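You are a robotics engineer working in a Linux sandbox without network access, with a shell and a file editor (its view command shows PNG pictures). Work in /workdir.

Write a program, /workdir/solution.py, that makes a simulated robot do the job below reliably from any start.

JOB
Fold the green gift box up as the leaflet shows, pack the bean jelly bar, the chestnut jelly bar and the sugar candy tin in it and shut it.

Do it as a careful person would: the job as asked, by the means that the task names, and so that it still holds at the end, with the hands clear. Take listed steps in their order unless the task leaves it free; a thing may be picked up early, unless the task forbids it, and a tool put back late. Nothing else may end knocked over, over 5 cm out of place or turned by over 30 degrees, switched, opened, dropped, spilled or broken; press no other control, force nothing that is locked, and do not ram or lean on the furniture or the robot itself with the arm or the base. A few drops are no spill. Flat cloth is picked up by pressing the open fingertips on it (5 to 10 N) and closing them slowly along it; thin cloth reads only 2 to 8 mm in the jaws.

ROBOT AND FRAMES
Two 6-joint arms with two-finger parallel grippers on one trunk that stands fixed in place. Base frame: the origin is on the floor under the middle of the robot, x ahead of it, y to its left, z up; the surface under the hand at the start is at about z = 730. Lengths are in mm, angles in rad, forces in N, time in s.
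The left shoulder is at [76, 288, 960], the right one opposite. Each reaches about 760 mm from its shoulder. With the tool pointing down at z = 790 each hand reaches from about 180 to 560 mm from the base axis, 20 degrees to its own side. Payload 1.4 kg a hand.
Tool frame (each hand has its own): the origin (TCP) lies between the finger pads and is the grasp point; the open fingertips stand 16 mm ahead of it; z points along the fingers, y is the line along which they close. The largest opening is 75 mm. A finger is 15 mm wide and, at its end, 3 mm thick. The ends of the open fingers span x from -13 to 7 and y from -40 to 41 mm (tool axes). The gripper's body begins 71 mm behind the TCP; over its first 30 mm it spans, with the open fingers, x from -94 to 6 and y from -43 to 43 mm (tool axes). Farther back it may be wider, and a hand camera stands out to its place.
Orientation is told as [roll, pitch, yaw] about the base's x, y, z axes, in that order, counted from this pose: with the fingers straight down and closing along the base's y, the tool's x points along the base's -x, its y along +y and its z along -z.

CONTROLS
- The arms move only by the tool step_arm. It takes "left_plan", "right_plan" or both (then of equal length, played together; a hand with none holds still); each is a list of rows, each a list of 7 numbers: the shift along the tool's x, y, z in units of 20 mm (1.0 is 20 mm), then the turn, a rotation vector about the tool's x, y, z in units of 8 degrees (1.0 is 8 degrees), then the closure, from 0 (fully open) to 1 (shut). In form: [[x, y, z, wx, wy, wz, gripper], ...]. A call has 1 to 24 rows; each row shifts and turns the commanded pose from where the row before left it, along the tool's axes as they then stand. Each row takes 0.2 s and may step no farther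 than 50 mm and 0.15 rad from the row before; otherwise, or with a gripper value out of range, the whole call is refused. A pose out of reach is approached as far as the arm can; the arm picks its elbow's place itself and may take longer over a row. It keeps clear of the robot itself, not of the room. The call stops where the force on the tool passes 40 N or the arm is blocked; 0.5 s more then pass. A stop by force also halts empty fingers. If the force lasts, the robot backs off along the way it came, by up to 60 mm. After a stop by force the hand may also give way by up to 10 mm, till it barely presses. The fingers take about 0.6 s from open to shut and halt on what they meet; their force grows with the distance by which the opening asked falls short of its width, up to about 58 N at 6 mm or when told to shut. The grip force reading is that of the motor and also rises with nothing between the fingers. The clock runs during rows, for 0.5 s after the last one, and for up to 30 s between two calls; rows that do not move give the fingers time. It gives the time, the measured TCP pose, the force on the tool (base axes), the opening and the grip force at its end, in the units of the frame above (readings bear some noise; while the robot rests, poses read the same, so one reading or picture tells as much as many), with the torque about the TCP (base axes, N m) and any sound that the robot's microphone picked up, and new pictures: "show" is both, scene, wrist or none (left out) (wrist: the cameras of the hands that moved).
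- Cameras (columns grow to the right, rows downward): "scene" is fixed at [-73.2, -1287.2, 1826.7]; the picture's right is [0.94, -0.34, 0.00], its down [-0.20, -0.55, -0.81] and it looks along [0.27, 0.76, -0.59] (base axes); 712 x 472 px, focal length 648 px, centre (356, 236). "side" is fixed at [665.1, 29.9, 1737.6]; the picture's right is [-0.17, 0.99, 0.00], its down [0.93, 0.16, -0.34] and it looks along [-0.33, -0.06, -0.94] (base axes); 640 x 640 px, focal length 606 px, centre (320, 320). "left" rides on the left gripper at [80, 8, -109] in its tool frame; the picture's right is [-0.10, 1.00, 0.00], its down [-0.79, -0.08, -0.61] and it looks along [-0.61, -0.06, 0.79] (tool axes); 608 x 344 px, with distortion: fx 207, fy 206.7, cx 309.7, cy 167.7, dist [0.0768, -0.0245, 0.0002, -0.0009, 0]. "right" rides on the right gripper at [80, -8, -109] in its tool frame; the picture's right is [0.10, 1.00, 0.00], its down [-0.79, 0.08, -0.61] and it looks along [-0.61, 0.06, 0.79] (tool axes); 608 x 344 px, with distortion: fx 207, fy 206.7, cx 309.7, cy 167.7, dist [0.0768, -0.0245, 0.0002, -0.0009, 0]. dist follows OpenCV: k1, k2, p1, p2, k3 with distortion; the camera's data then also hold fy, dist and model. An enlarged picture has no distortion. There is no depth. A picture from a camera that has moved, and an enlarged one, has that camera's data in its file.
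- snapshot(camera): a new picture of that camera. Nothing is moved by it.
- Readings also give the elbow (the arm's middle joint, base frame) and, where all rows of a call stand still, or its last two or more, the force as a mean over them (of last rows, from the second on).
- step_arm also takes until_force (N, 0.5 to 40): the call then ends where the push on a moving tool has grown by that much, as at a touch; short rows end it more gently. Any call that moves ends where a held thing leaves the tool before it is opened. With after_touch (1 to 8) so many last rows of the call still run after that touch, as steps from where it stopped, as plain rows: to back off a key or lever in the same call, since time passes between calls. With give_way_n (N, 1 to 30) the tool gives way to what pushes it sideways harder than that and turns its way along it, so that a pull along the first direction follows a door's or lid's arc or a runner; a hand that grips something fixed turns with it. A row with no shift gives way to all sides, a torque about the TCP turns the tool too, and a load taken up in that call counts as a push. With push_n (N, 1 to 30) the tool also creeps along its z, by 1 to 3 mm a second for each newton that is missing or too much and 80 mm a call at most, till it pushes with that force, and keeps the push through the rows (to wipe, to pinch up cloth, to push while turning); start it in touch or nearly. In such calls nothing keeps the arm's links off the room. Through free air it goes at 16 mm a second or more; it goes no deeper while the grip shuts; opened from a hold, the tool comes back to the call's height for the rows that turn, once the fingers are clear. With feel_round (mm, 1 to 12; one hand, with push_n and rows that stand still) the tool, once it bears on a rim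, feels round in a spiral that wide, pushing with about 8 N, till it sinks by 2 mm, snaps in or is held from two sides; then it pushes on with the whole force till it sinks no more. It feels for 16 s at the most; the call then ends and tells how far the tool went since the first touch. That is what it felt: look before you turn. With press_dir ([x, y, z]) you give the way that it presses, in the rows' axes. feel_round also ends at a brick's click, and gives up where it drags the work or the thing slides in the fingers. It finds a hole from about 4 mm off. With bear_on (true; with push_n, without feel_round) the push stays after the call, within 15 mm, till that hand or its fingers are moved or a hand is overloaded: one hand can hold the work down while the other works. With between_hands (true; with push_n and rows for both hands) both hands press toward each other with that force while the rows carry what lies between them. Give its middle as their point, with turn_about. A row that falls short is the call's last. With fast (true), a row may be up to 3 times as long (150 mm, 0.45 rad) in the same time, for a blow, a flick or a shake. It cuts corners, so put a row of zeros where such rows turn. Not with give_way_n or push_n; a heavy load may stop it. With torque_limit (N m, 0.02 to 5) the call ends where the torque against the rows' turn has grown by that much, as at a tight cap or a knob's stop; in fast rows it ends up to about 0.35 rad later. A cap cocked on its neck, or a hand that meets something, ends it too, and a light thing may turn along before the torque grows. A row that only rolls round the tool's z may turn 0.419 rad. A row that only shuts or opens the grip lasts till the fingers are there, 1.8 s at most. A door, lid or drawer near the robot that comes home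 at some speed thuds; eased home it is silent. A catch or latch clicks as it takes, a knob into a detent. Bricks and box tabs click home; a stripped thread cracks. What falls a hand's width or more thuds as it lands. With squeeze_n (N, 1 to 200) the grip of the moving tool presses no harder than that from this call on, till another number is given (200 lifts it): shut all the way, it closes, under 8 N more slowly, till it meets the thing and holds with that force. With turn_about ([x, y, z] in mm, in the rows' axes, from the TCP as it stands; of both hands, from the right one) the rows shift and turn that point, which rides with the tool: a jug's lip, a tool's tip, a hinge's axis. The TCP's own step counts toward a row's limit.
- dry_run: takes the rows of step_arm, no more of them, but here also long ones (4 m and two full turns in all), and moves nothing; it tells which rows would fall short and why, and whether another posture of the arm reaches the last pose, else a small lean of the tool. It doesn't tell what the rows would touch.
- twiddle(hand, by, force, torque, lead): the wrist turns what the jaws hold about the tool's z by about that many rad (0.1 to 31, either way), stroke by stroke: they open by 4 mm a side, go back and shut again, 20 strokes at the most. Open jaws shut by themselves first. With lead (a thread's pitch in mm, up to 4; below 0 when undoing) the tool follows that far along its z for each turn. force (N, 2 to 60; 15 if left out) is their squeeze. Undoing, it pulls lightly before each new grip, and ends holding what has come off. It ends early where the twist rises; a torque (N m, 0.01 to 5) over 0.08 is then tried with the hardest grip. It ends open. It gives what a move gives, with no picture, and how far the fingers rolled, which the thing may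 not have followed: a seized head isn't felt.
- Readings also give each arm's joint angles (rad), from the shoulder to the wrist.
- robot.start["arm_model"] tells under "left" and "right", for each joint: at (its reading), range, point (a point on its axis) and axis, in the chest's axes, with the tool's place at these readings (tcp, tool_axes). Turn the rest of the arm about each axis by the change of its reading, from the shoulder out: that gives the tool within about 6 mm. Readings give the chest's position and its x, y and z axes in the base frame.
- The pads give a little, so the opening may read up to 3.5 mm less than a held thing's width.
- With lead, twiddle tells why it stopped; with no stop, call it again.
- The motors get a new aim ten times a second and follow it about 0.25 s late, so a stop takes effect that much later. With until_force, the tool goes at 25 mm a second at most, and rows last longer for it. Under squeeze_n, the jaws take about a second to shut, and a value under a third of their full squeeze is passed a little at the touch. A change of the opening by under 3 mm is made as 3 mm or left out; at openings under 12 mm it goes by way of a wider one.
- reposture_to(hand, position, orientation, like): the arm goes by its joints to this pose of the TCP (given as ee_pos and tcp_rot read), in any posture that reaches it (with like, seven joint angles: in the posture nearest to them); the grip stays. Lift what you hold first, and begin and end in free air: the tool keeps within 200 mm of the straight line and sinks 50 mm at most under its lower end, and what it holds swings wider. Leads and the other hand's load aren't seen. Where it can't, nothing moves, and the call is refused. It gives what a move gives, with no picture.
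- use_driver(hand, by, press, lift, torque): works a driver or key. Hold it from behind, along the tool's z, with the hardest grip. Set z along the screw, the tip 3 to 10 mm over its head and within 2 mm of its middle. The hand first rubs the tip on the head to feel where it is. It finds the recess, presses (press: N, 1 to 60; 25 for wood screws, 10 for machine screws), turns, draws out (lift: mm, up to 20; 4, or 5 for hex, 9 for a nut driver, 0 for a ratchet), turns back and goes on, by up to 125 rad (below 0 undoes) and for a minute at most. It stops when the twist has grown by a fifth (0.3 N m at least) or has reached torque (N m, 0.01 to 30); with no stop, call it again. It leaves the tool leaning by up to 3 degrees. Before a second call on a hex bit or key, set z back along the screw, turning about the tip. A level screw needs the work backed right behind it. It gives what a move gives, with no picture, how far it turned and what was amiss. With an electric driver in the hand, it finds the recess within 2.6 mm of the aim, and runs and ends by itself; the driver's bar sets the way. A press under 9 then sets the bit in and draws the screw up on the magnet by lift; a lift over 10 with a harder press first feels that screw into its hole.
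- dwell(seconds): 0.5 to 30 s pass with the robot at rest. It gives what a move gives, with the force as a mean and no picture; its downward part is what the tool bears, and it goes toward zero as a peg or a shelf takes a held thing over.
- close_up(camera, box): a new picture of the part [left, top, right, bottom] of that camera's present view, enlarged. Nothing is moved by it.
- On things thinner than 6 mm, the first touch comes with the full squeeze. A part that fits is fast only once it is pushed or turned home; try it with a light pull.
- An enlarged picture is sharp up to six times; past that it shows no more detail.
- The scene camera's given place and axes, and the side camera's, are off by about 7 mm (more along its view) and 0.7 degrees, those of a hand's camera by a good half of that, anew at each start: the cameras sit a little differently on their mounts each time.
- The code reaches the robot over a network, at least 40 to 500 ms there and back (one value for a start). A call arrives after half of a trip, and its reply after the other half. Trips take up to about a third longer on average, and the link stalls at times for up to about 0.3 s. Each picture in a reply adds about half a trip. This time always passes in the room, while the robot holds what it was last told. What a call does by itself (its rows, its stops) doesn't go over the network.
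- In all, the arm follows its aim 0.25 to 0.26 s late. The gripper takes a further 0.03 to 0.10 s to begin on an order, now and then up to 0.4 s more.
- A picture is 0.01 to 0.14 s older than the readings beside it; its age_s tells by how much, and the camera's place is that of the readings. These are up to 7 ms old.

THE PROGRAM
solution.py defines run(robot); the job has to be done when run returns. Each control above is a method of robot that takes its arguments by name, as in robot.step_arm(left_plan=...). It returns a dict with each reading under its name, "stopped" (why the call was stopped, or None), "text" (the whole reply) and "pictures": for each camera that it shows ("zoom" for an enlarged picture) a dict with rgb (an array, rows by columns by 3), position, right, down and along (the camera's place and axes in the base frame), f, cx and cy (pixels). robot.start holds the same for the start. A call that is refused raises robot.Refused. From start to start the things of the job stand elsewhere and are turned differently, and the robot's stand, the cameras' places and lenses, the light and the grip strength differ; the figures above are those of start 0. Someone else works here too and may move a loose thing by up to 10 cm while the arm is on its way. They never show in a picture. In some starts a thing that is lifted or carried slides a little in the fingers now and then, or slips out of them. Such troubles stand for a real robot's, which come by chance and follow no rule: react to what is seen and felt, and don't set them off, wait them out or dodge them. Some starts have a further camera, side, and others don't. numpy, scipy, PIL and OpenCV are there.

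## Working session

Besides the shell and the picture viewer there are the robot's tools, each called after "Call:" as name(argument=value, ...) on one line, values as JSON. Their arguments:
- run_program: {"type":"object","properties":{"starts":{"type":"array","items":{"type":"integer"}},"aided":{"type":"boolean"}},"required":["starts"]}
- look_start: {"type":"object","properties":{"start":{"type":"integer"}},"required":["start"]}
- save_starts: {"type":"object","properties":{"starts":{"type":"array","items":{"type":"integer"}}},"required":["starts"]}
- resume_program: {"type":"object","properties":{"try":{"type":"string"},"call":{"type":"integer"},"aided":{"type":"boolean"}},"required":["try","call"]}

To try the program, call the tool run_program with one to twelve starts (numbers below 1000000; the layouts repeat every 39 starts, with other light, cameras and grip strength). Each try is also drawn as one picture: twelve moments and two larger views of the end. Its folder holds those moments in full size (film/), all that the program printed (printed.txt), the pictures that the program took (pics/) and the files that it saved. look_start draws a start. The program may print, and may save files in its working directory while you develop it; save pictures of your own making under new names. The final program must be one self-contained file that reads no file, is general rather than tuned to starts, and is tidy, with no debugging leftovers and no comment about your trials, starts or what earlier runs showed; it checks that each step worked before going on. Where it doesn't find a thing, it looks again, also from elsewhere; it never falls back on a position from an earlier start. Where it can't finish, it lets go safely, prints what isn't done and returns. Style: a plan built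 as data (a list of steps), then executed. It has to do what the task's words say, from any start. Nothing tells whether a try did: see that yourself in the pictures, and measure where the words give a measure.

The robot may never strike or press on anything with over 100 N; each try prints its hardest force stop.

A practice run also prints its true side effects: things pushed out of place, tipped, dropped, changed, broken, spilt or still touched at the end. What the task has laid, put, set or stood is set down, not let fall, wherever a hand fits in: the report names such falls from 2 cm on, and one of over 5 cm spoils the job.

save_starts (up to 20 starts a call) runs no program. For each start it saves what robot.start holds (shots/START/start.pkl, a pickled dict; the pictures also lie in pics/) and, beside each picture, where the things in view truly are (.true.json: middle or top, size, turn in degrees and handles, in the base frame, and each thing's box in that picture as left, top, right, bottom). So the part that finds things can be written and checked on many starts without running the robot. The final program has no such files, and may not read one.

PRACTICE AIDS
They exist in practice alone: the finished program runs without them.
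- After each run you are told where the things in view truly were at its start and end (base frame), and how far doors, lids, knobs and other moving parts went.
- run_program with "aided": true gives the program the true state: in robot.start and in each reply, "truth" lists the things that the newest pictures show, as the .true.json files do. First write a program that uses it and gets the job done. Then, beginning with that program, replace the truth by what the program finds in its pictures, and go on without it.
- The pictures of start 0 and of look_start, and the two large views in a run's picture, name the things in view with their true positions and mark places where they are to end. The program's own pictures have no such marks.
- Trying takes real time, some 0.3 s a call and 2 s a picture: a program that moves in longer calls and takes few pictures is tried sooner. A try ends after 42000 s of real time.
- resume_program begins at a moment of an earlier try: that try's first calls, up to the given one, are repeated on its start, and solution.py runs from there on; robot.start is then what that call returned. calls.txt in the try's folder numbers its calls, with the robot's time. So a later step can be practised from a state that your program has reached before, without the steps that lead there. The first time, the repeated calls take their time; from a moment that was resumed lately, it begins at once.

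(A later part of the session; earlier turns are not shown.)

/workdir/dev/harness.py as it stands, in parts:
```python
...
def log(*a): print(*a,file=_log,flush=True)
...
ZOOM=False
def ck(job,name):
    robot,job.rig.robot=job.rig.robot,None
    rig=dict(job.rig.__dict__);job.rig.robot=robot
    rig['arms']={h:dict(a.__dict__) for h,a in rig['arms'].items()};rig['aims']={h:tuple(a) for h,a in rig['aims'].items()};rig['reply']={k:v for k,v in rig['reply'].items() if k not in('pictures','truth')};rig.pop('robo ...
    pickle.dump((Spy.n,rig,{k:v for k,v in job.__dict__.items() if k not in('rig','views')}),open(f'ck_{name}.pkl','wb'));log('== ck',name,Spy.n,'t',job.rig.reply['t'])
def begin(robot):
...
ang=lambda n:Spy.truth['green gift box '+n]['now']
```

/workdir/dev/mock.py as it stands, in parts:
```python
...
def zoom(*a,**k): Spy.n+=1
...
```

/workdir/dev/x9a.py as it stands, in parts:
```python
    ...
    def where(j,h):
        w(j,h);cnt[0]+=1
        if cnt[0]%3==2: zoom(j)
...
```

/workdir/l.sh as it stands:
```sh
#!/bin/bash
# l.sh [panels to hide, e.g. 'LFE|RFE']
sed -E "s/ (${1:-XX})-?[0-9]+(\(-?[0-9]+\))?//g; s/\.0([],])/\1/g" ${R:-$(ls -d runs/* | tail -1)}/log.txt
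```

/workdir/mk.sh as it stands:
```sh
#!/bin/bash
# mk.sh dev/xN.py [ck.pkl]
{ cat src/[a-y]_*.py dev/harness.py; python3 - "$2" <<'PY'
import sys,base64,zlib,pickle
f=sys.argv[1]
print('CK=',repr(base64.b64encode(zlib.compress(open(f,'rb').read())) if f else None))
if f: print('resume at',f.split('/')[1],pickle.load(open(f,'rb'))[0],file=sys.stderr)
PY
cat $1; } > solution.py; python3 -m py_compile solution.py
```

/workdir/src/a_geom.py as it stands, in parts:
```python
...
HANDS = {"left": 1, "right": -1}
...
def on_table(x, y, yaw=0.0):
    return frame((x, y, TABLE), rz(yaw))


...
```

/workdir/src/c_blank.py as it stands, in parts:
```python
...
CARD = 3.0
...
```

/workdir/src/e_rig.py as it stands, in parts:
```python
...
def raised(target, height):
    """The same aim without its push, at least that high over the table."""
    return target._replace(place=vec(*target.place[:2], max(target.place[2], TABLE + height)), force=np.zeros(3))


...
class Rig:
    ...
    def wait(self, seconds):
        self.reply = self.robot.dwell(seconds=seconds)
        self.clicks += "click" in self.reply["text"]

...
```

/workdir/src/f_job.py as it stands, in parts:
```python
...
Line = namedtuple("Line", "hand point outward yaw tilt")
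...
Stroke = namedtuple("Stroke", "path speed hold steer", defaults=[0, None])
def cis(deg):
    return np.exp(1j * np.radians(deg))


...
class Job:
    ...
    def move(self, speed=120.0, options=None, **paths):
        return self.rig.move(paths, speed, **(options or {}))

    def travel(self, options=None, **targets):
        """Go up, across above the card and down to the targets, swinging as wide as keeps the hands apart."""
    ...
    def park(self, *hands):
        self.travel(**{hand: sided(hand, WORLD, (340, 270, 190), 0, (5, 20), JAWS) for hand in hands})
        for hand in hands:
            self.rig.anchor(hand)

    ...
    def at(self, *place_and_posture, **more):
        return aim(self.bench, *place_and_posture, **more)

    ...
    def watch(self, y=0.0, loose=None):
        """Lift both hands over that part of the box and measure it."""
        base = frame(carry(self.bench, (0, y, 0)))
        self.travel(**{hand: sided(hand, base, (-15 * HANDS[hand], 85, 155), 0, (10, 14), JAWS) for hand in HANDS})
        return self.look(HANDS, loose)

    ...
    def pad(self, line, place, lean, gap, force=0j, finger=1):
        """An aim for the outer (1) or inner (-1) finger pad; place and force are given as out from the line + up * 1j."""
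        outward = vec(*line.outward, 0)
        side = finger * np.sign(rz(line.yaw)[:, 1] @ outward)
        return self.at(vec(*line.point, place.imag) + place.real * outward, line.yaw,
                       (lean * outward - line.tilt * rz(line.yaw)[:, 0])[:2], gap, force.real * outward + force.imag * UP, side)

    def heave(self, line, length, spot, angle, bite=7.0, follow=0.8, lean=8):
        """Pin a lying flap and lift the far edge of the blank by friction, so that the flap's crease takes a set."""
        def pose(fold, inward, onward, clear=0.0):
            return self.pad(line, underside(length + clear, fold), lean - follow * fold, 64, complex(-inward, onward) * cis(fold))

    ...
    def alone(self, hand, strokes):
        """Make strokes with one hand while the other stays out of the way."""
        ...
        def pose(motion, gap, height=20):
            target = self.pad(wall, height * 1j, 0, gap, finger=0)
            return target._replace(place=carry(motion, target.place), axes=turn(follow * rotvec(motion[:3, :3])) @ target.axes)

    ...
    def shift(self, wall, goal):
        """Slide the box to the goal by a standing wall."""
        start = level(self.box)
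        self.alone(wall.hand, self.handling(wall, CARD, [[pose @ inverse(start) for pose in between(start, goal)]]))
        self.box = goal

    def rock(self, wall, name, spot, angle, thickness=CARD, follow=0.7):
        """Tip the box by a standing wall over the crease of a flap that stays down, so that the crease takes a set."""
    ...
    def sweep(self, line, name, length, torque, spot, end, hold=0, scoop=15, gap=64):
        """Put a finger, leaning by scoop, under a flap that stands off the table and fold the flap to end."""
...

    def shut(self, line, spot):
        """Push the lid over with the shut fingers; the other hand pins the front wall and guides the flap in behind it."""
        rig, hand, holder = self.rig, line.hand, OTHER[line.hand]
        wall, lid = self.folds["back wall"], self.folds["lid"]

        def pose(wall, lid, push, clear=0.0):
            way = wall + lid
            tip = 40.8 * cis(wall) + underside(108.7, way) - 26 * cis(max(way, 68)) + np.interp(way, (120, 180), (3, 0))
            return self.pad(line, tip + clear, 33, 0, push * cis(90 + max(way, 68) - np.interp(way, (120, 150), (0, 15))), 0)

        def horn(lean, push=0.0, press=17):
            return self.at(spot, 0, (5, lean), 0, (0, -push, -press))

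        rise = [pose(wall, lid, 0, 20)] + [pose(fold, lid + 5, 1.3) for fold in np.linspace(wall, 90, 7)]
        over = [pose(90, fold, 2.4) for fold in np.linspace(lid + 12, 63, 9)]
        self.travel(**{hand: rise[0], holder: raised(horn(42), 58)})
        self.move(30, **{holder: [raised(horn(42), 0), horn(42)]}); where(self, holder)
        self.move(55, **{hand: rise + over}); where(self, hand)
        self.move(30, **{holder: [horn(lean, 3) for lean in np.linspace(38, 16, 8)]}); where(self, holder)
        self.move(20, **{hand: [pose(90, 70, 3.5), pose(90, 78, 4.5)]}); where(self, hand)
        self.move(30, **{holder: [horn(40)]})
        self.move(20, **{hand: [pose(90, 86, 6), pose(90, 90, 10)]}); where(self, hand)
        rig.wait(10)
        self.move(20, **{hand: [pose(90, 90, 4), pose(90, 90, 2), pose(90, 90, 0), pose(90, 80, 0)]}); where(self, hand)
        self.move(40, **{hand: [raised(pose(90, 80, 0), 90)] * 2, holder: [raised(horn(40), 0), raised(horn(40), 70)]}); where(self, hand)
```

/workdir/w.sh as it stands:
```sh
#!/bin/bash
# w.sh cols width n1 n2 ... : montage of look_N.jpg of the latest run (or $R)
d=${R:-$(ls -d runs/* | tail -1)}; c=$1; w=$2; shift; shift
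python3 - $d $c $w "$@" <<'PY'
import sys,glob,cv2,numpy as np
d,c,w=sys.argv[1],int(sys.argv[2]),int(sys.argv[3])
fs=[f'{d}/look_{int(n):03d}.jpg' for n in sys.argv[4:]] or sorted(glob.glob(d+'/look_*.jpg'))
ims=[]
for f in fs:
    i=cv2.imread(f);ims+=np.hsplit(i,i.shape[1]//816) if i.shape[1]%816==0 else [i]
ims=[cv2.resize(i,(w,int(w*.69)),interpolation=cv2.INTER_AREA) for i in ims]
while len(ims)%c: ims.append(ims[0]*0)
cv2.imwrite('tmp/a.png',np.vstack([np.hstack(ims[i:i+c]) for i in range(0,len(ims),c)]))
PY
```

```bash
cd /workdir && ./l.sh 'LFE|RFE|WT|FW|IW|RS|LS' | cut -c1-230; ./w.sh 4 400
```

```text
   posture left 12 30 [-10.  20.]
   !! 313 right hand out of reach, approached as far as the arm can: row 7 (row 7: joint 4 at its end (1 is at the shoulder); short by 6.0 mm and 0.035 rad)
    314 right at [116.   82.8 152. ] aim [230.7  28.    3.8] F [-0.9  4.4 -0.7] gap 40.0
      steer 38 178 0.2 (34.6+184.6j) 8.0
    316 right at [100.1  57.5 192.8] aim [226.6  28.   11. ] F [ 0.6 -0.5  0. ] gap 40.0
   !! 318 right hand out of reach, approached as far as the arm can: row 4 (row 4: the arm would meet the other arm; short by 8.0 mm and 0.087 rad)
    318 right at [ 88.5  47.8 182.2] aim [227.2  28.   47.9] F [-2.2  1.7 -0.6] gap 40.0
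   !! 319 left hand out of reach, approached as far as the arm can: row 4 (row 4: the arm would meet the other arm; short by 18.0 mm and 0.052 rad)
  look 322 hit 98/104 box [407.1  75.  729.9] [  -0.     0.  -111.3] ([422, 76, 731], 250, 0) BW3(0) LID3(0) FLAP120 LBE90(76) LW100(14) RBE77(76) RW102(0)
== ck flap 322 t 817.7
   posture left 4 0 [ 0. 10.]
    325 right at [ 62.9  34.5 128.9] aim [207.5  15.    3.8] F [-0.8  2.5 -0.7] gap 35.1
      steer 24 88 0.2 (1.2+57.3j) 8.0
    326 right at [ 66.4   3.4 189.7] aim [183.7  15.   47.5] F [ 1.7 -4.4 -1.1] gap 35.1
    329 right at [ 97.5 -46.2 296.8] aim [137.7  15.  164.7] F [-0.5 -0.9 -0.3] gap 35.1
   !! 331 right hand out of reach, approached as far as the arm can: row 12 (row 12: joint 4 at its end (1 is at the shoulder); short by 11.0 mm and 0.017 rad)
  look 336 hit 78/119 box [406.  75. 730.] [  -0.    -0.  -111.6] ([422, 76, 731], 250, 0) BW70(0) LID7(0) FLAP70(1) LBE89(76) LW100(14) RBE77(76) RW102
== ck bw 336 t 856.3
    338 left at [-76.4 -12.7  -3.1] aim [-51.5 -12.   45.2] F [0.4 0.2 6.1] gap 0.0
  zoom 340 ([422, 76, 731], 250, 0) LBE76 LW14
    342 right at [-14.2  -1.3  76.2] aim [-12.5  -0.   81.4] F [ 2.2 -1.7  0.4] gap 0.0
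  zoom 343 ([422, 76, 731], 250, 0) LBE76 LW14 RBE76
    344 left at [-54.5 -12.3   3.1] aim [-51.5 -12.   45.2] F [-0.   1.5 -1.4] gap 0.0
  zoom 345 ([422, 76, 731], 250, 0) LBE76 LW14 RBE76
    346 right at [-16.3  -3.7  43.9] aim [-20.8  -0.   61.1] F [ 3.3 -2.5  1.3] gap 0.0
  zoom 347 ([422, 76, 731], 250, 0) LBE76 LW14 RBE76
    349 right at [ -0.4 -12.4   3.7] aim [-23.5  -0.   44. ] F [-0.4  0.5  3.5] gap 0.0
  zoom 350 ([422, 76, 731], 250, 0) LBE76 RBE76
    352 right at [-21.3  -0.2  55.9] aim [-21.5  -0.   58.3] F [-1.6  0.9 -1.3] gap 0.0
  zoom 353 ([423, 77, 732], 250, 0) LBE76 LW14 RBE76
    354 right at [-21.1   0.4  89.2] aim [-21.5  -0.   90.2] F [ 1.6 -1.1 -0.5] gap 0.0
  zoom 355 ([422, 77, 732], 250, 0) LBE76 LW14 RBE76
  look 358 hit 65/50 box [409.5  79.8 730. ] [  -0.     0.  -110.8] ([422, 77, 732], 250, 0) BW90(-0) LID89(0) FLAP90 LBE91(76) LW100(14) RBE77(76) RW102
  zoom 360 ([422, 77, 732], 250, 0) LBE76 LW14 RBE76
  zoom 362 ([422, 77, 732], 250, 0) LBE76 LW14 RBE76
== ck shut 362 t 939.6
```

View /workdir/tmp/a.png

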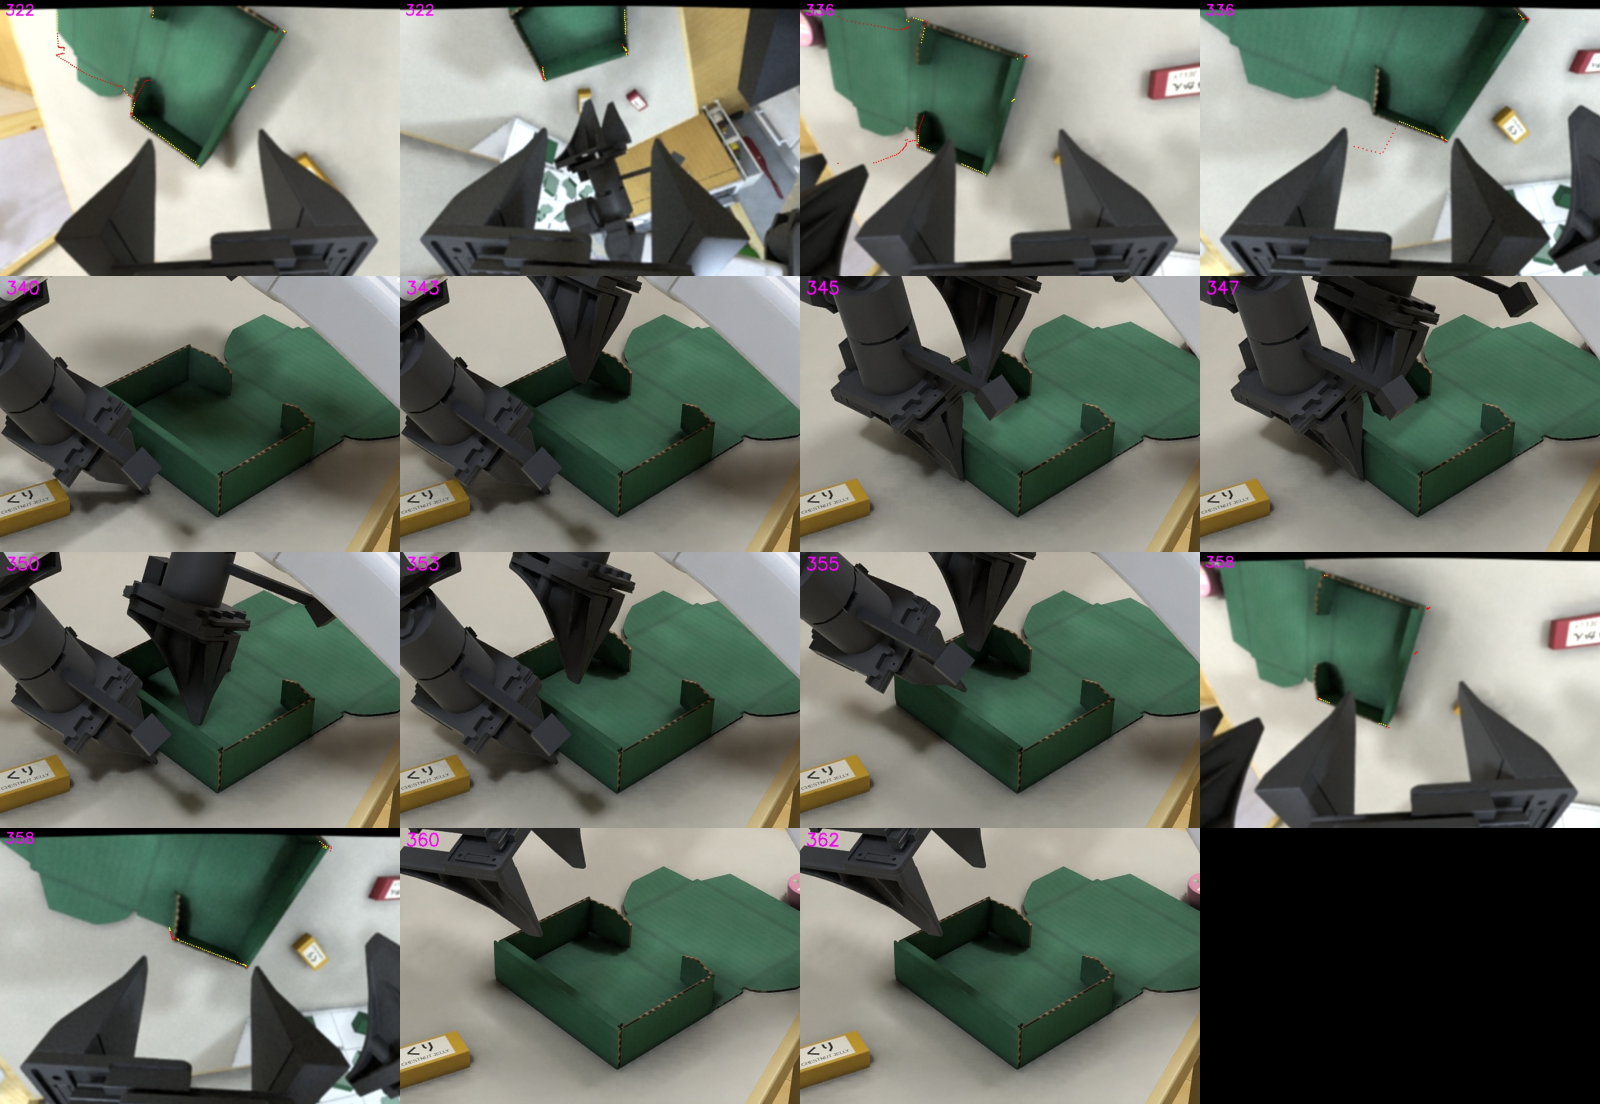

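```bash
cd /workdir && cat > dev/x20.py <<'E'
def run(robot):
    global ZOOM
    job=begin(robot);rig=job.rig;ZOOM=False
    try:
        crown=job.at((-30,51.5,45),0,(0,0),0,(0,0,-22))
        job.alone('left',[Stroke([raised(crown,58),raised(crown,0),crown],40,8),Stroke([raised(crown,0),raised(crown,60)],60)]);job.watch(0)
        job.shift(Line('left',(-82,20),(-1,0),-90,15),on_table(418,92,-103));job.watch(-90)
        job.heave(Line('left',(77,-156),(-1,0),-90,25),187,(99,-182),46,6,.6);job.folds['left lid wing']=14;job.watch(-90,{'left lid wing':(0,40)})
        job.rock(Line('left',(53,-55.8),(0,1),0,0),'right lid wing',(-100,-172),48,CARD,1);job.folds['right lid wing']=14;job.watch(-90,{'right lid wing':(0,40)})
        job.sweep(Line('right',(77,-170),(1,0),90,15),'left lid wing',33,110,(-30,-125),158,8);job.folds['left lid wing']=92;job.watch(-90,{'left lid wing':(0,120)})
        job.sweep(Line('left',(-77,-156),(-1,0),-90,20),'right lid wing',33,110,(15,-194),158,8);job.folds['right lid wing']=92;job.watch(-90,{'right lid wing':(0,120)})
        job.rock(Line('left',(-82,30),(-1,0),-90,30),'back wall',(-5,-75),48);job.folds['back wall']=8;job.watch(-90,{'back wall':(0,30)})
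        ck(job,'tip')
        job.sweep(Line('right',(28,-208.7),(0,-1),0,0),'lid flap',32.6,175,(-22,-152),125,3,55,40);job.folds['lid flap']=70;job.watch(-90,{'lid flap':(0,120)})
        job.sweep(Line('right',(15,-59.2),(0,-1),0,0),'back wall',149.5,200,(-10,10),86,3,45,35);job.folds['back wall']=40;job.folds['lid']=7;job.park(*HANDS);job.watch(0,{'back wall':(10,90)})
        ck(job,'bw');ZOOM=True
        job.shut(Line('right',(0,-59.2),(0,-1),0,0),(-12,51.5,45))
        job.folds.update({'back wall':90,'lid':90,'lid flap':90});job.watch(0)
        for _ in range(2): rig.wait(15);zoom(job)
        ck(job,'shut')
    except Halted as e: log('HALT',e)
E
./mk.sh dev/x20.py runs/054_start17/ck_roll.pkl && python3 dev/mock.py | tail -3
```

```text
call 350 {'skel': 152}
call 352 {'skel': 159}
mock ok t=935resume at 054_start17 225
```

Call:
resume_program(try="054_start17", call=225, aided=true)

```text
start 17: the program ran to its end; ended at 973 s after 140 calls; force stops 0; side effects: none; picture: runs/062_start17/film.png
truly, at the start (base frame, mm): green gift box middle [393.0, 41.0, 731.0], turned -78.0 degrees; bean jelly bar middle [400.0, 340.0, 739.0], turned -83.0 degrees; green gift box inside top [394.0, 41.0, 733.0], turned -78.0 degrees; chestnut jelly bar middle [511.0, 240.0, 739.0], turned -125.0 degrees; sugar candy tin middle [324.0, -154.0, 739.0], turned -108.0 degrees; green gift box inner wall middle [268.0, 15.0, 731.0], turned to -0.0 degrees (shut 90.0, open 0.0); green gift box wall top middle [291.0, 20.0, 731.0], turned to -0.0 degrees (shut 90.0, open 0.0); green gift box front wall middle [315.0, 25.0, 731.0], turned to -0.0 degrees (shut 90.0, open 0.0); green gift box right front ear middle [333.0, -75.0, 731.0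], turned to -0.0 degrees (shut 90.0, open 0.0); green gift box left side middle [372.0, 141.0, 731.0], turned to 0.0 degrees (shut 90.0, open 0.0); green gift box left back ear middle [450.0, 157.0, 731.0], turned to 0.0 degrees (shut 90.0, open 0.0); green gift box left front ear middle [293.0, 124.0, 731.0], turned to -0.0 degrees (shut 90.0, open 0.0); green gift box right side middle [413.0, -59.0, 731.0], turned to 0.0 degrees (shut 90.0, open 0.0); green gift box left lid wing middle [528.0, 162.0, 731.0], turned to 0.0 degrees (shut 90.0, open 0.0); green gift box back wall middle [471.0, 57.0, 731.0], turned to -0.0 degrees (shut 90.0, open 0.0); green gift box right back ear middle [491.0, -43.0, 731.0], turned to 0.0 degrees (shut 90.0, open 0.0)
truly, at the end (base frame, mm): green gift box middle [446.0, 149.0, 731.0], turned 172.0 degrees; bean jelly bar middle [400.0, 340.0, 739.0], turned -83.0 degrees; green gift box inside top [445.0, 147.0, 733.0], turned 172.0 degrees; chestnut jelly bar middle [512.0, 241.0, 739.0], turned -125.0 degrees; sugar candy tin middle [312.0, -158.0, 739.0], turned -107.0 degrees; green gift box lid flap middle [440.0, 106.0, 873.0], turned to 60.7 degrees (shut 90.0, open 0.0); green gift box lid middle [436.0, 78.0, 816.0], turned to 52.0 degrees (shut 90.0, open 0.0); green gift box left lid wing middle [512.0, 82.0, 815.0], turned to 96.1 degrees (shut 90.0, open 0.0); green gift box wall top middle [454.0, 204.0, 773.0], turned to 88.5 degrees (shut 90.0, open 0.0); green gift box right lid wing middle [364.0, 103.0, 815.0], turned to 101.5 degrees (shut 90.0, open 0.0); green gift box inner wall middle [453.0, 200.0, 753.0], turned to 90.5 degrees (shut 90.0, open 0.0); green gift box front wall middle [454.0, 208.0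, 752.0], turned to 89.2 degrees (shut 90.0, open 0.0); green gift box right side middle [365.0, 160.0, 752.0], turned to 88.9 degrees (shut 90.0, open 0.0); green gift box back wall middle [436.0, 78.0, 748.0], turned to 51.9 degrees (shut 90.0, open 0.0); green gift box left back ear middle [496.0, 85.0, 752.0], turned to 88.1 degrees (shut 90.0, open 0.0); green gift box right back ear middle [380.0, 100.0, 752.0], turned to 86.4 degrees (shut 90.0, open 0.0)
truly, parts that move: green gift box inner wall turns from 90 (shut) to 0 (open) degrees: -0 at the start, -0 to 97.1 on the way, 90.5 at the end; green gift box wall top turns from 90 (shut) to 0 (open) degrees: -0 at the start, -0 to 88.5 on the way, 88.5 at the end; green gift box front wall turns from 90 (shut) to 0 (open) degrees: -0 at the start, -0 to 89.5 on the way, 89.2 at the end; green gift box right front ear turns from 90 (shut) to 0 (open) degrees: -0 at the start, -0 to 89.9 on the way, 89.5 at the end; green gift box left side turns from 90 (shut) to 0 (open) degrees: 0 at the start, 0 to 89.7 on the way, 88.9 at the end; green gift box left back ear turns from 90 (shut) to 0 (open) degrees: 0 at the start, 0 to 91.8 on the way, 88.1 at the end; green gift box left front ear turns from 90 (shut) to 0 (open) degrees: -0 at the start, -0 to 89.5 on the way, 89.5 at the end; green gift box right side turns from 90 (shut) to 0 (open) degrees: 0 at the start, 0 to 90.4 on the way, 88.9 at the end
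```

```bash
cd /workdir && ./l.sh 'LFE|RFE|WT|FW|IW|RS|LS' | awk '/ck tip/{f=1} f||/look|!!/' | cut -c1-230; ./w.sh 4 400 $(ls $(ls -d runs/*|tail -1) | grep look_ | tail -10 | tr -dc '0-9\n')
```

```text
  look 233 hit 396/37 box [386.5  75.3 729.9] [  0.1   0.  -76.6] ([401, 75, 732], -76, 0) LBE88(89) RBE75(76)
  look 243 hit 381/50 box [416.8  91.6 729.8] [   0.     0.1 -103. ] ([431, 91, 732], 257, 0) LBE89(89) RBE75(76) RW3
  look 252 hit 387/52 box [412.3  89.8 729.8] [   0.     0.  -101.7] ([427, 89, 732], 258, 0) LBE90(89) LW7(14) RBE75(76) RW4
  look 265 hit 360/85 box [421.2  89.2 729.8] [   0.1   -0.  -102.2] ([435, 89, 732], 258, 0) LBE92(90) LW8(14) RBE75(76) RW39
  look 281 hit 375/89 box [422.7  88.1 729.8] [   0.     0.  -102.1] ([436, 88, 732], 258, 0) LBE91(90) LW98(97) RBE74(76) RW39
  look 297 hit 382/71 box [422.2  88.8 729.8] [   0.    0. -102.] ([436, 88, 732], 258, 0) LBE91(90) LW98(97) RBE74(76) RW102
  look 310 hit 377/73 box [421.5  88.3 729.9] [   0.     0.  -101.5] ([435, 88, 731], 259, 0) BW4 LBE91(89) LW98(97) RBE78(80) RW102(103)
== ck tip 310 t 815.4
   posture left 11 30 [-10.  20.]
    312 right at [239.9  28.4   2.9] aim [230.7  28.    3.7] F [ 0.7 -1.1  1.3] gap 40.2
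      steer 38 34 0.77 (4+2.3j) 3.0
      steer 54 74 0.69 (2.4+5.4j) 3.0
      steer 94 124 0.56 (-4.6+7.5j) 3.0
    316 right at [194.3  30.1  26.3] aim [208.8  28.   21.3] F [ 4.9 -5.8  1.9] gap 40.6
    318 right at [228.3  29.8  50.1] aim [227.2  28.   47.8] F [-3.1  4.8 -1.3] gap 40.2
  look 322 hit 378/77 box [418.8  90.6 729.9] [  -0.     0.  -100.2] ([433, 91, 731], 260, 0) BW5(6) FLAP69(67) LBE91(89) LW98(97) RBE79(80) RW102
   posture left 6 0 [ 0. 10.]
    325 right at [216.9  15.6   2.5] aim [204.6  15.    3.6] F [ 5.2 -1.1  5.3] gap 34.8
      steer 25 25 0.75 (1+1j) 2.9
      steer 45 45 0.75 (0.6+2j) 2.9
      steer 65 65 0.75 (-0.3+2.6j) 2.9
      steer 85 85 0.75 (1.6+2.1j) 2.9
    329 right at [ 73.6  15.7 133.8] aim [ 72.   14.9 131.8] F [ 2.9 -2.1  0.4] gap 35.5
   !! 331 stopped in row 9 (right hand): the held thing left the tool; the commanded pose is now the measured one
    332 right at [137.3  15.4 163.4] aim [137.8  14.9 164.6] F [-0.1 -0.4 -0.7] gap 34.8
  look 339 hit 239/60 box [420.  100.2 730. ] [ -0.   -0.1 -99.8] ([434, 101, 731], 261, 0) BW35(38) LID6(1) FLAP62(63) LBE88(89) LW98(97) RBE84 RW102(103)
== ck bw 339 t 890.6
    341 left at [-53.6 -12.2  35.5] aim [-51.5 -12.   45. ] F [ 1.1 -1.2 14.6] gap 0.0
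  zoom 343 ([434, 101, 732], 261, 0) RBE86 FLAP63 RW103 LW97
    345 right at [-9.4 -1.  80.6] aim [-12.4   0.   81.2] F [ 3.6 -1.3  2.3] gap 0.0
  zoom 346 ([434, 102, 732], 261, 0) LBE90 BW91 FLAP63 RW103 LID60 LW97
    347 left at [-45.4 -10.5  25.5] aim [-51.5 -12.   45. ] F [ 0.1 -3.   7.5] gap 0.0
  zoom 348 ([435, 102, 731], 260, 0) BW90 FLAP108 RW103 LID59 LW97
    349 right at [-15.3  -0.2  76.3] aim [-20.7   0.   60.9] F [ 5.9 -0.6  9.8] gap 0.0
  zoom 350 ([435, 103, 731], 259, 0) BW90 FLAP109 RW103 LID65 LW97
    352 right at [-25.9   0.4  50.3] aim [-23.5   0.   43.8] F [ 3.1  0.6 12.7] gap 0.0
  zoom 353 ([436, 113, 731], 259, 0) BW86 FLAP122 RW102 LID87 LW97
    355 right at [-21.9   0.3  57.5] aim [-21.4   0.   58.1] F [-0.8 -0.9 -1.7] gap 0.0
  zoom 356 ([437, 113, 732], 259, 0) LBE89 BW86 FLAP122 RW102 LID87 LW96
    357 right at [-19.9  -0.6  90. ] aim [-21.4   0.   90. ] F [ 1.2 -0.2  1.5] gap 0.0
  zoom 358 ([438, 121, 731], 260, 0) LBE89 BW80 FLAP52 RW102 LID65 LW96
  look 361 hit 48/85 box [427.7 127.2 730. ] [  0.   -0.  -97.9] ([446, 149, 731], 262, 0) BW89(52) LID89(52) FLAP90(61) LBE88(88) LW98(96) RBE84(86) RW102(102)
  zoom 363 ([446, 149, 731], 262, 0) LBE88 RBE86 BW52 FLAP61 RW102 LID52 LW96
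  zoom 365 ([446, 149, 731], 262, 0) LBE88 RBE86 BW52 FLAP61 RW102 LID52 LW96
== ck shut 365 t 972.7
```

View /workdir/tmp/a.png

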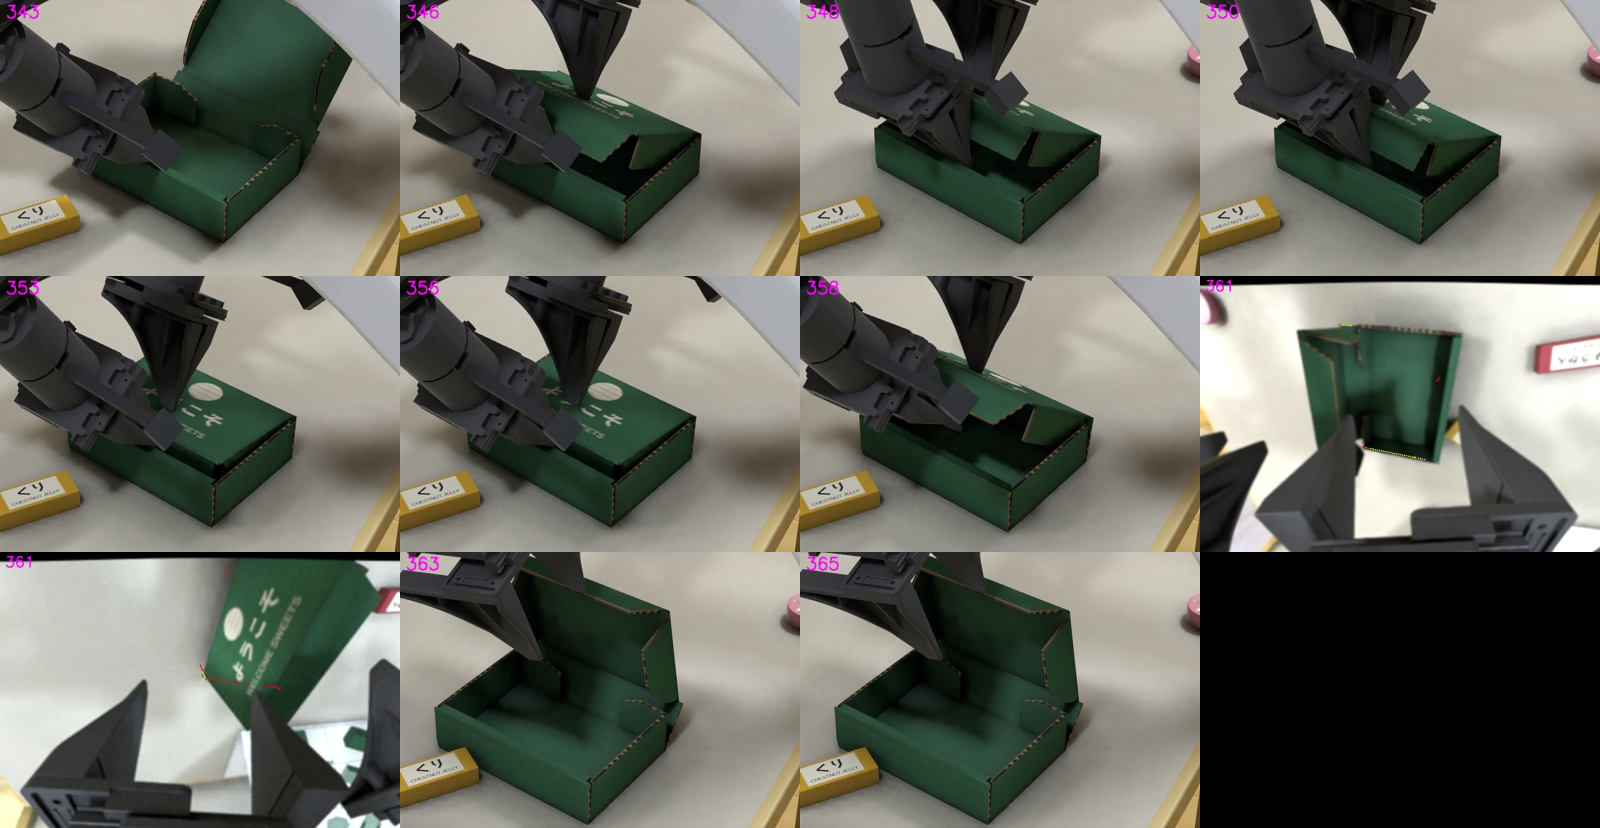

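```bash
cd /workdir && python3 - <<'E'
s=open('src/f_job.py').read()
i=s.index('        def horn(')
s=s[:i]+'''        def horn(lean, gap=7.0, push=-1.0):
            return self.at(spot, 0, (5, lean), gap, (0, -push, -15), 1)

        rise = [pose(wall, lid, 0, 20)] + [pose(fold, lid + 5, 1.3) for fold in np.linspace(wall, 90, 7)]
        over = [pose(90, fold, 2.6) for fold in np.linspace(lid + 12, 64, 9)]
        self.travel(**{hand: rise[0], holder: raised(horn(42), 58)})
        self.move(30, **{holder: [raised(horn(42), 0), horn(42)]}); where(self, holder)
        self.move(55, **{hand: rise + over}); where(self, hand)
        self.move(30, **{holder: [horn(lean, push=push) for lean, push in np.linspace((38, 0), (23, 2), 8)]}); where(self, holder)
        self.move(20, **{hand: [pose(90, 70, 4), pose(90, 76, 5)]}); where(self, hand)
        self.move(30, **{holder: [horn(30, 0), horn(38, 0)]}); where(self, holder)
        self.move(20, **{hand: [pose(90, 86, 6), pose(90, 90, 10)]}); where(self, hand)
        self.move(40, **{holder: [raised(horn(38, 0), 0), raised(horn(38, 0), 70)]})
        rig.wait(10)
        self.move(20, **{hand: [pose(90, 90, 4), pose(90, 90, 2), pose(90, 90, 0), pose(90, 80, 0)]}); where(self, hand)
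        self.move(40, **{hand: [raised(pose(90, 80, 0), 90)]}); where(self, hand)
'''
open('src/f_job.py','w').write(s)
E
cat > dev/x19.py <<'E'
def run(robot):
    global ZOOM
    job=begin(robot);rig=job.rig;ZOOM=True
    try:
        job.watch(0,{'back wall':(10,90)})
        if job.folds['back wall']<25 or abs(ang('back wall')-job.folds['back wall'])>8: return
        job.shut(Line('right',(0,-59.2),(0,-1),0,0),(-12,55.5,45))
        job.folds.update({'back wall':90,'lid':90,'lid flap':90});job.watch(0)
        for _ in range(2): rig.wait(15);zoom(job)
        ck(job,'shut')
    except Halted as e: log('HALT',e)
E
./mk.sh dev/x19.py runs/062_start17/ck_bw.pkl
```

```text
resume at 062_start17 339
```

Call:
resume_program(try="062_start17", call=339, aided=true)

```text
start 17: the program ran to its end; ended at 978 s after 31 calls; force stops 0; side effects: sweets box lid is still touched; picture: runs/063_start17/film.png
truly, at the start (base frame, mm): green gift box middle [393.0, 41.0, 731.0], turned -78.0 degrees; bean jelly bar middle [400.0, 340.0, 739.0], turned -83.0 degrees; green gift box inside top [394.0, 41.0, 733.0], turned -78.0 degrees; chestnut jelly bar middle [511.0, 240.0, 739.0], turned -125.0 degrees; sugar candy tin middle [324.0, -154.0, 739.0], turned -108.0 degrees; green gift box inner wall middle [268.0, 15.0, 731.0], turned to -0.0 degrees (shut 90.0, open 0.0); green gift box wall top middle [291.0, 20.0, 731.0], turned to -0.0 degrees (shut 90.0, open 0.0); green gift box front wall middle [315.0, 25.0, 731.0], turned to -0.0 degrees (shut 90.0, open 0.0); green gift box right front ear middle [333.0, -75.0, 731.0], turned to -0.0 degrees (shut 90.0, open 0.0); green gift box left side middle [372.0, 141.0, 731.0], turned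 to 0.0 degrees (shut 90.0, open 0.0); green gift box left back ear middle [450.0, 157.0, 731.0], turned to 0.0 degrees (shut 90.0, open 0.0); green gift box left front ear middle [293.0, 124.0, 731.0], turned to -0.0 degrees (shut 90.0, open 0.0); green gift box right side middle [413.0, -59.0, 731.0], turned to 0.0 degrees (shut 90.0, open 0.0); green gift box left lid wing middle [528.0, 162.0, 731.0], turned to 0.0 degrees (shut 90.0, open 0.0); green gift box back wall middle [471.0, 57.0, 731.0], turned to -0.0 degrees (shut 90.0, open 0.0); green gift box right back ear middle [491.0, -43.0, 731.0], turned to 0.0 degrees (shut 90.0, open 0.0)
truly, at the end (base frame, mm): green gift box middle [427.0, 123.0, 779.0], turned 163.0 degrees; bean jelly bar middle [400.0, 340.0, 739.0], turned -83.0 degrees; green gift box inside top [427.0, 123.0, 781.0], turned 163.0 degrees; chestnut jelly bar middle [511.0, 240.0, 739.0], turned -125.0 degrees; sugar candy tin middle [312.0, -158.0, 739.0], turned -107.0 degrees; green gift box left lid wing middle [493.0, 80.0, 925.0], turned to 96.3 degrees (shut 90.0, open 0.0); green gift box lid middle [416.0, 88.0, 923.0], turned to -0.4 degrees (shut 90.0, open 0.0); green gift box back wall middle [417.0, 90.0, 848.0], turned to 34.0 degrees (shut 90.0, open 0.0); green gift box right lid wing middle [350.0, 123.0, 925.0], turned to 102.5 degrees (shut 90.0, open 0.0); green gift box left back ear middle [479.0, 91.0, 837.0], turned to 89.2 degrees (shut 90.0, open 0.0); green gift box right back ear middle [366.0, 125.0, 838.0], turned to 86.5 degrees (shut 90.0, open 0.0); green gift box lid flap middle [420.0, 100.0, 983.0], turned to 66.9 degrees (shut 90.0, open 0.0); green gift box right side middle [354.0, 163.0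, 791.0], turned to 88.7 degrees (shut 90.0, open 0.0); green gift box wall top middle [446.0, 186.0, 757.0], turned to 84.5 degrees (shut 90.0, open 0.0); green gift box inner wall middle [441.0, 168.0, 749.0], turned to 94.5 degrees (shut 90.0, open 0.0); green gift box left side middle [510.0, 115.0, 791.0], turned to 88.9 degrees (shut 90.0, open 0.0)
truly, parts that move: green gift box inner wall turns from 90 (shut) to 0 (open) degrees: -0 at the start, -0 to 97.1 on the way, 94.5 at the end; green gift box wall top turns from 90 (shut) to 0 (open) degrees: -0 at the start, -0 to 88.4 on the way, 84.5 at the end; green gift box front wall turns from 90 (shut) to 0 (open) degrees: -0 at the start, -0 to 89.4 on the way, 89.3 at the end; green gift box right front ear turns from 90 (shut) to 0 (open) degrees: -0 at the start, -0 to 89.9 on the way, 89.5 at the end; green gift box left side turns from 90 (shut) to 0 (open) degrees: 0 at the start, 0 to 89.7 on the way, 88.9 at the end; green gift box left back ear turns from 90 (shut) to 0 (open) degrees: 0 at the start, 0 to 91.8 on the way, 89.2 at the end; green gift box left front ear turns from 90 (shut) to 0 (open) degrees: -0 at the start, -0 to -0 on the way, -0 at the end; green gift box right side turns from 90 (shut) to 0 (open) degrees: 0 at the start, 0 to 90.4 on the way, 88.7 at the end
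```

```bash
cd /workdir && ./l.sh 'LFE|RFE|WT|FW|IW|RS|LS' | cut -c1-230; ./w.sh 4 400
```

```text
  look 342 hit 238/46 box [419.7 102.2 729.9] [  0.   -0.  -99.5] ([434, 101, 731], 261, 0) BW35(38) LID6(1) FLAP60(63) LBE88(89) LW98(97) RBE86(86) RW102(103)
    344 left at [-59.6 -11.7  37.7] aim [-55.5 -12.   45.1] F [ 0.8 -1.1 14.5] gap 5.3
  zoom 346 ([434, 101, 732], 261, 1) FLAP63 LW97 RW103 RBE86
    348 right at [-15.6  -1.5  74.9] aim [-13.2   0.   80. ] F [0.1 1.  0.6] gap 0.0
  zoom 349 ([429, 138, 791], 243, 89) LW97 LBE89 BW34 RBE87
    350 left at [-73.2 -14.6   6.4] aim [-55.5 -12.   45.1] F [-1.4  0.4 -0.4] gap 6.1
  zoom 351 ([424, 130, 791], 242, 89) LW97 LID-3 LBE89 BW17 RBE87
    352 right at [-15.6  -2.9  47.1] aim [-20.    0.   63.8] F [ 2.6 -1.4  0.5] gap 0.0
  zoom 353 ([426, 129, 791], 245, 89) LW97 LID-4 LBE89 BW17 RBE87
    354 left at [-83.6 -12.6  -1.6] aim [-55.5 -12.   45.1] F [ 0.6 -1.9  2.6] gap 0.0
  zoom 355 ([427, 130, 791], 249, 88) LW97 LBE89 BW32 RBE86
    356 right at [ -0.7 -14.1   1. ] aim [-23.5   0.   43.9] F [ 1.1 -0.6  3.5] gap 0.0
  zoom 357 ([427, 130, 791], 249, 88) RW102 LBE89 BW32 RBE86
    360 right at [-21.9   0.6  55.8] aim [-21.5   0.   58.2] F [-1.5  1.3 -0.4] gap 0.0
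  zoom 361 ([429, 134, 791], 249, 89) RW102 LBE89 BW34 RBE86
    362 right at [-21.5   0.7  88.4] aim [-21.5   0.1  90.1] F [-1.1  0.8 -0.6] gap 0.0
  zoom 363 ([429, 134, 791], 249, 89) RW102 LBE89 BW34 RBE86
  look 366 hit 15/82 box [418.9 102.3 730. ] [  0.   -0.  -98.9] ([427, 123, 779], 253, 55) BW90(34) LID90(-0) FLAP90(67) LBE88(89) LW98(96) RBE86(86) RW102(102)
  zoom 368 ([427, 123, 779], 253, 55) FLAP67 LW96 RW102 LBE89 BW34 RBE86
  zoom 370 ([427, 123, 779], 253, 55) FLAP67 LW96 RW102 LBE89 BW34 RBE86
== ck shut 370 t 977.7
```

View /workdir/tmp/a.png

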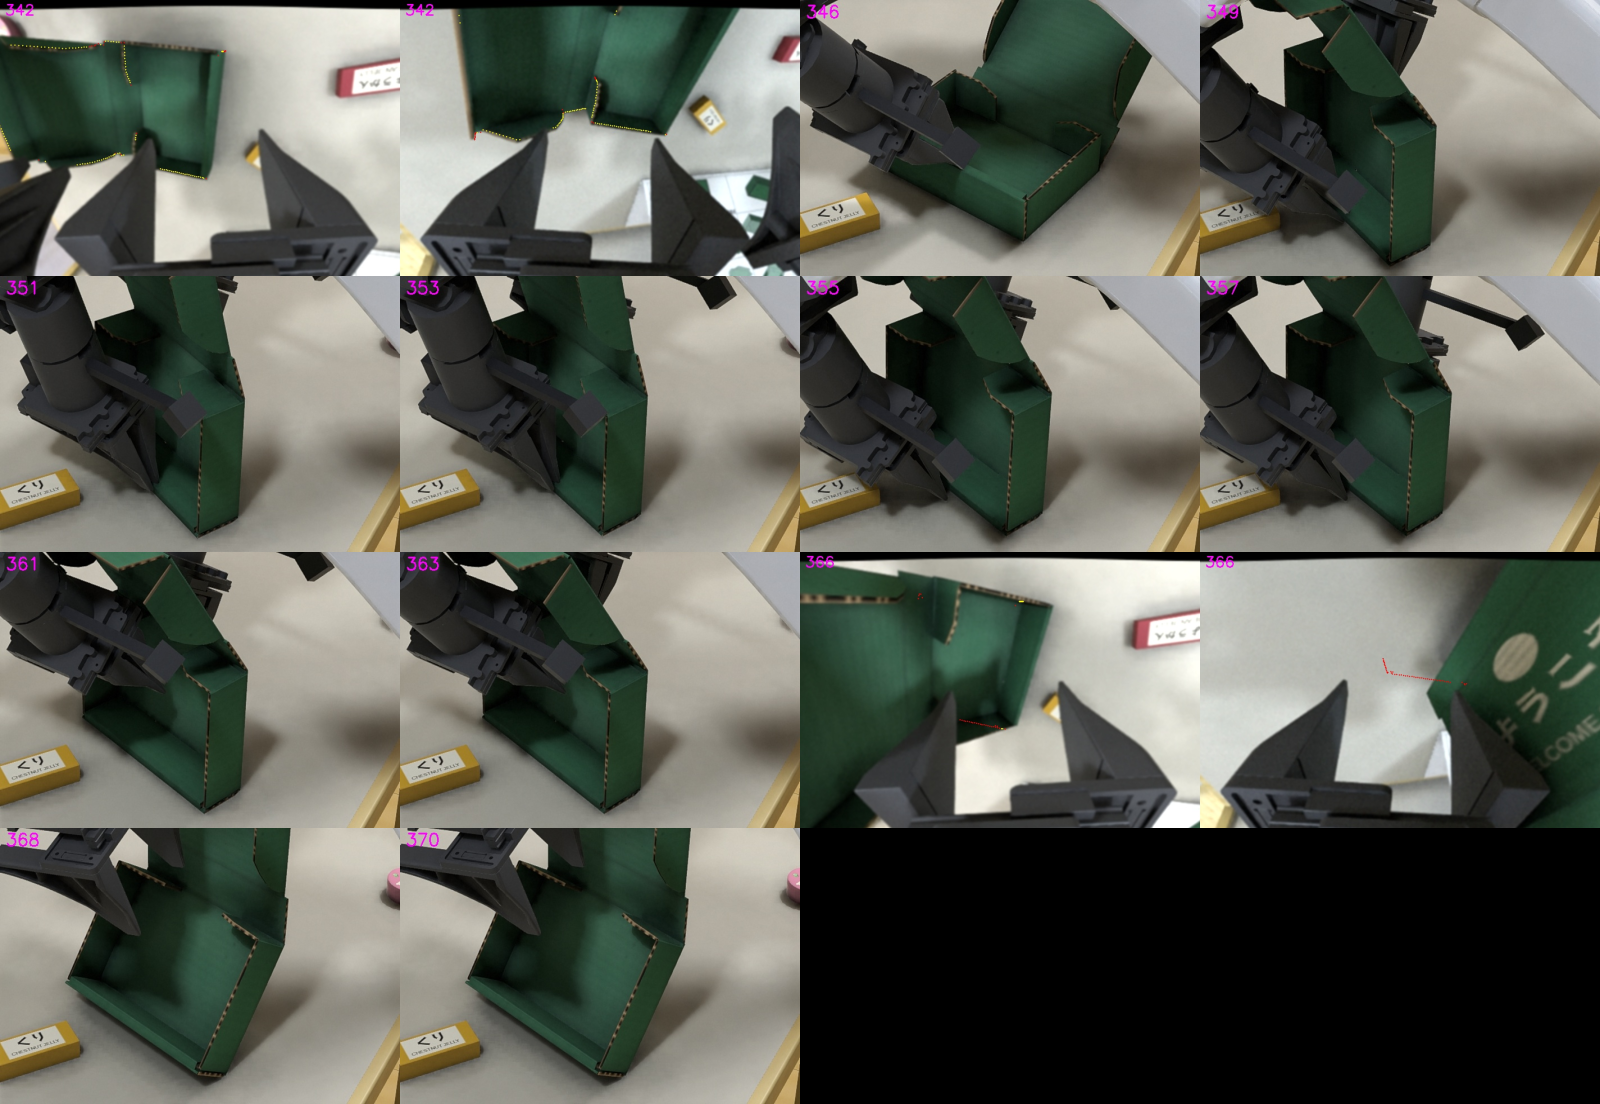

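```bash
cd /workdir && python3 - <<'E'
s=open('src/f_job.py').read()
i=s.index('        def horn(')
s=s[:i]+'''        def horn(lean, push=1.0, press=8.0, depth=5.0, slack=0.0):
            tip = complex(-7.6, 43.5) - depth * cis(90 - lean) - slack / 2 * cis(-lean)
            return self.pad(front, tip, lean, (9.3 + 5 * cis(lean).imag) / cis(lean).real + slack, complex(-push, -press), -1)

        rise = [pose(wall, lid, 0, 20)] + [pose(fold, lid + 5, 1.3) for fold in np.linspace(wall, 90, 7)]
        over = [pose(90, fold, 2.6) for fold in np.linspace(lid + 12, 64, 9)]
        self.travel(**{hand: rise[0], holder: horn(40, 0, 0, -16, 8)})
        self.move(30, **{holder: [horn(40, 0, 0, 5, 8), horn(40, 0, 0), horn(40)]}); where(self, holder)
        self.move(55, **{hand: rise + over, holder: [horn(40, 1 + np.linalg.norm(target.force[:2])) for target in rise + over]}); where(self, hand)
        self.move(30, **{holder: [horn(lean, push) for lean, push in np.linspace((38, 1.5), (25, 2), 8)]}); where(self, holder)
        self.move(20, **{hand: [pose(90, 70, 4), pose(90, 77, 5)]}); where(self, hand)
        self.move(30, **{holder: [horn(42), horn(42, 1, 0, 5, 4), horn(42, 0, 0, -20, 4)]}); where(self, holder)
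        self.move(20, **{hand: [pose(90, 86, 6), pose(90, 90, 10)]}); where(self, hand)
        rig.wait(10)
        self.move(20, **{hand: [pose(90, 90, 4), pose(90, 90, 2), pose(90, 90, 0), pose(90, 80, 0)]}); where(self, hand)
        self.move(40, **{hand: [raised(pose(90, 80, 0), 90)]}); where(self, hand)
'''
s=s.replace("def shut(self, line, spot):","def shut(self, line, front):")
open('src/f_job.py','w').write(s)
E
sed -i "s/(-12,55.5,45))/Line('left',(-8,59.1),(0,1),0,-5))/" dev/x19.py
./mk.sh dev/x19.py runs/062_start17/ck_bw.pkl
```

```text
resume at 062_start17 339
```

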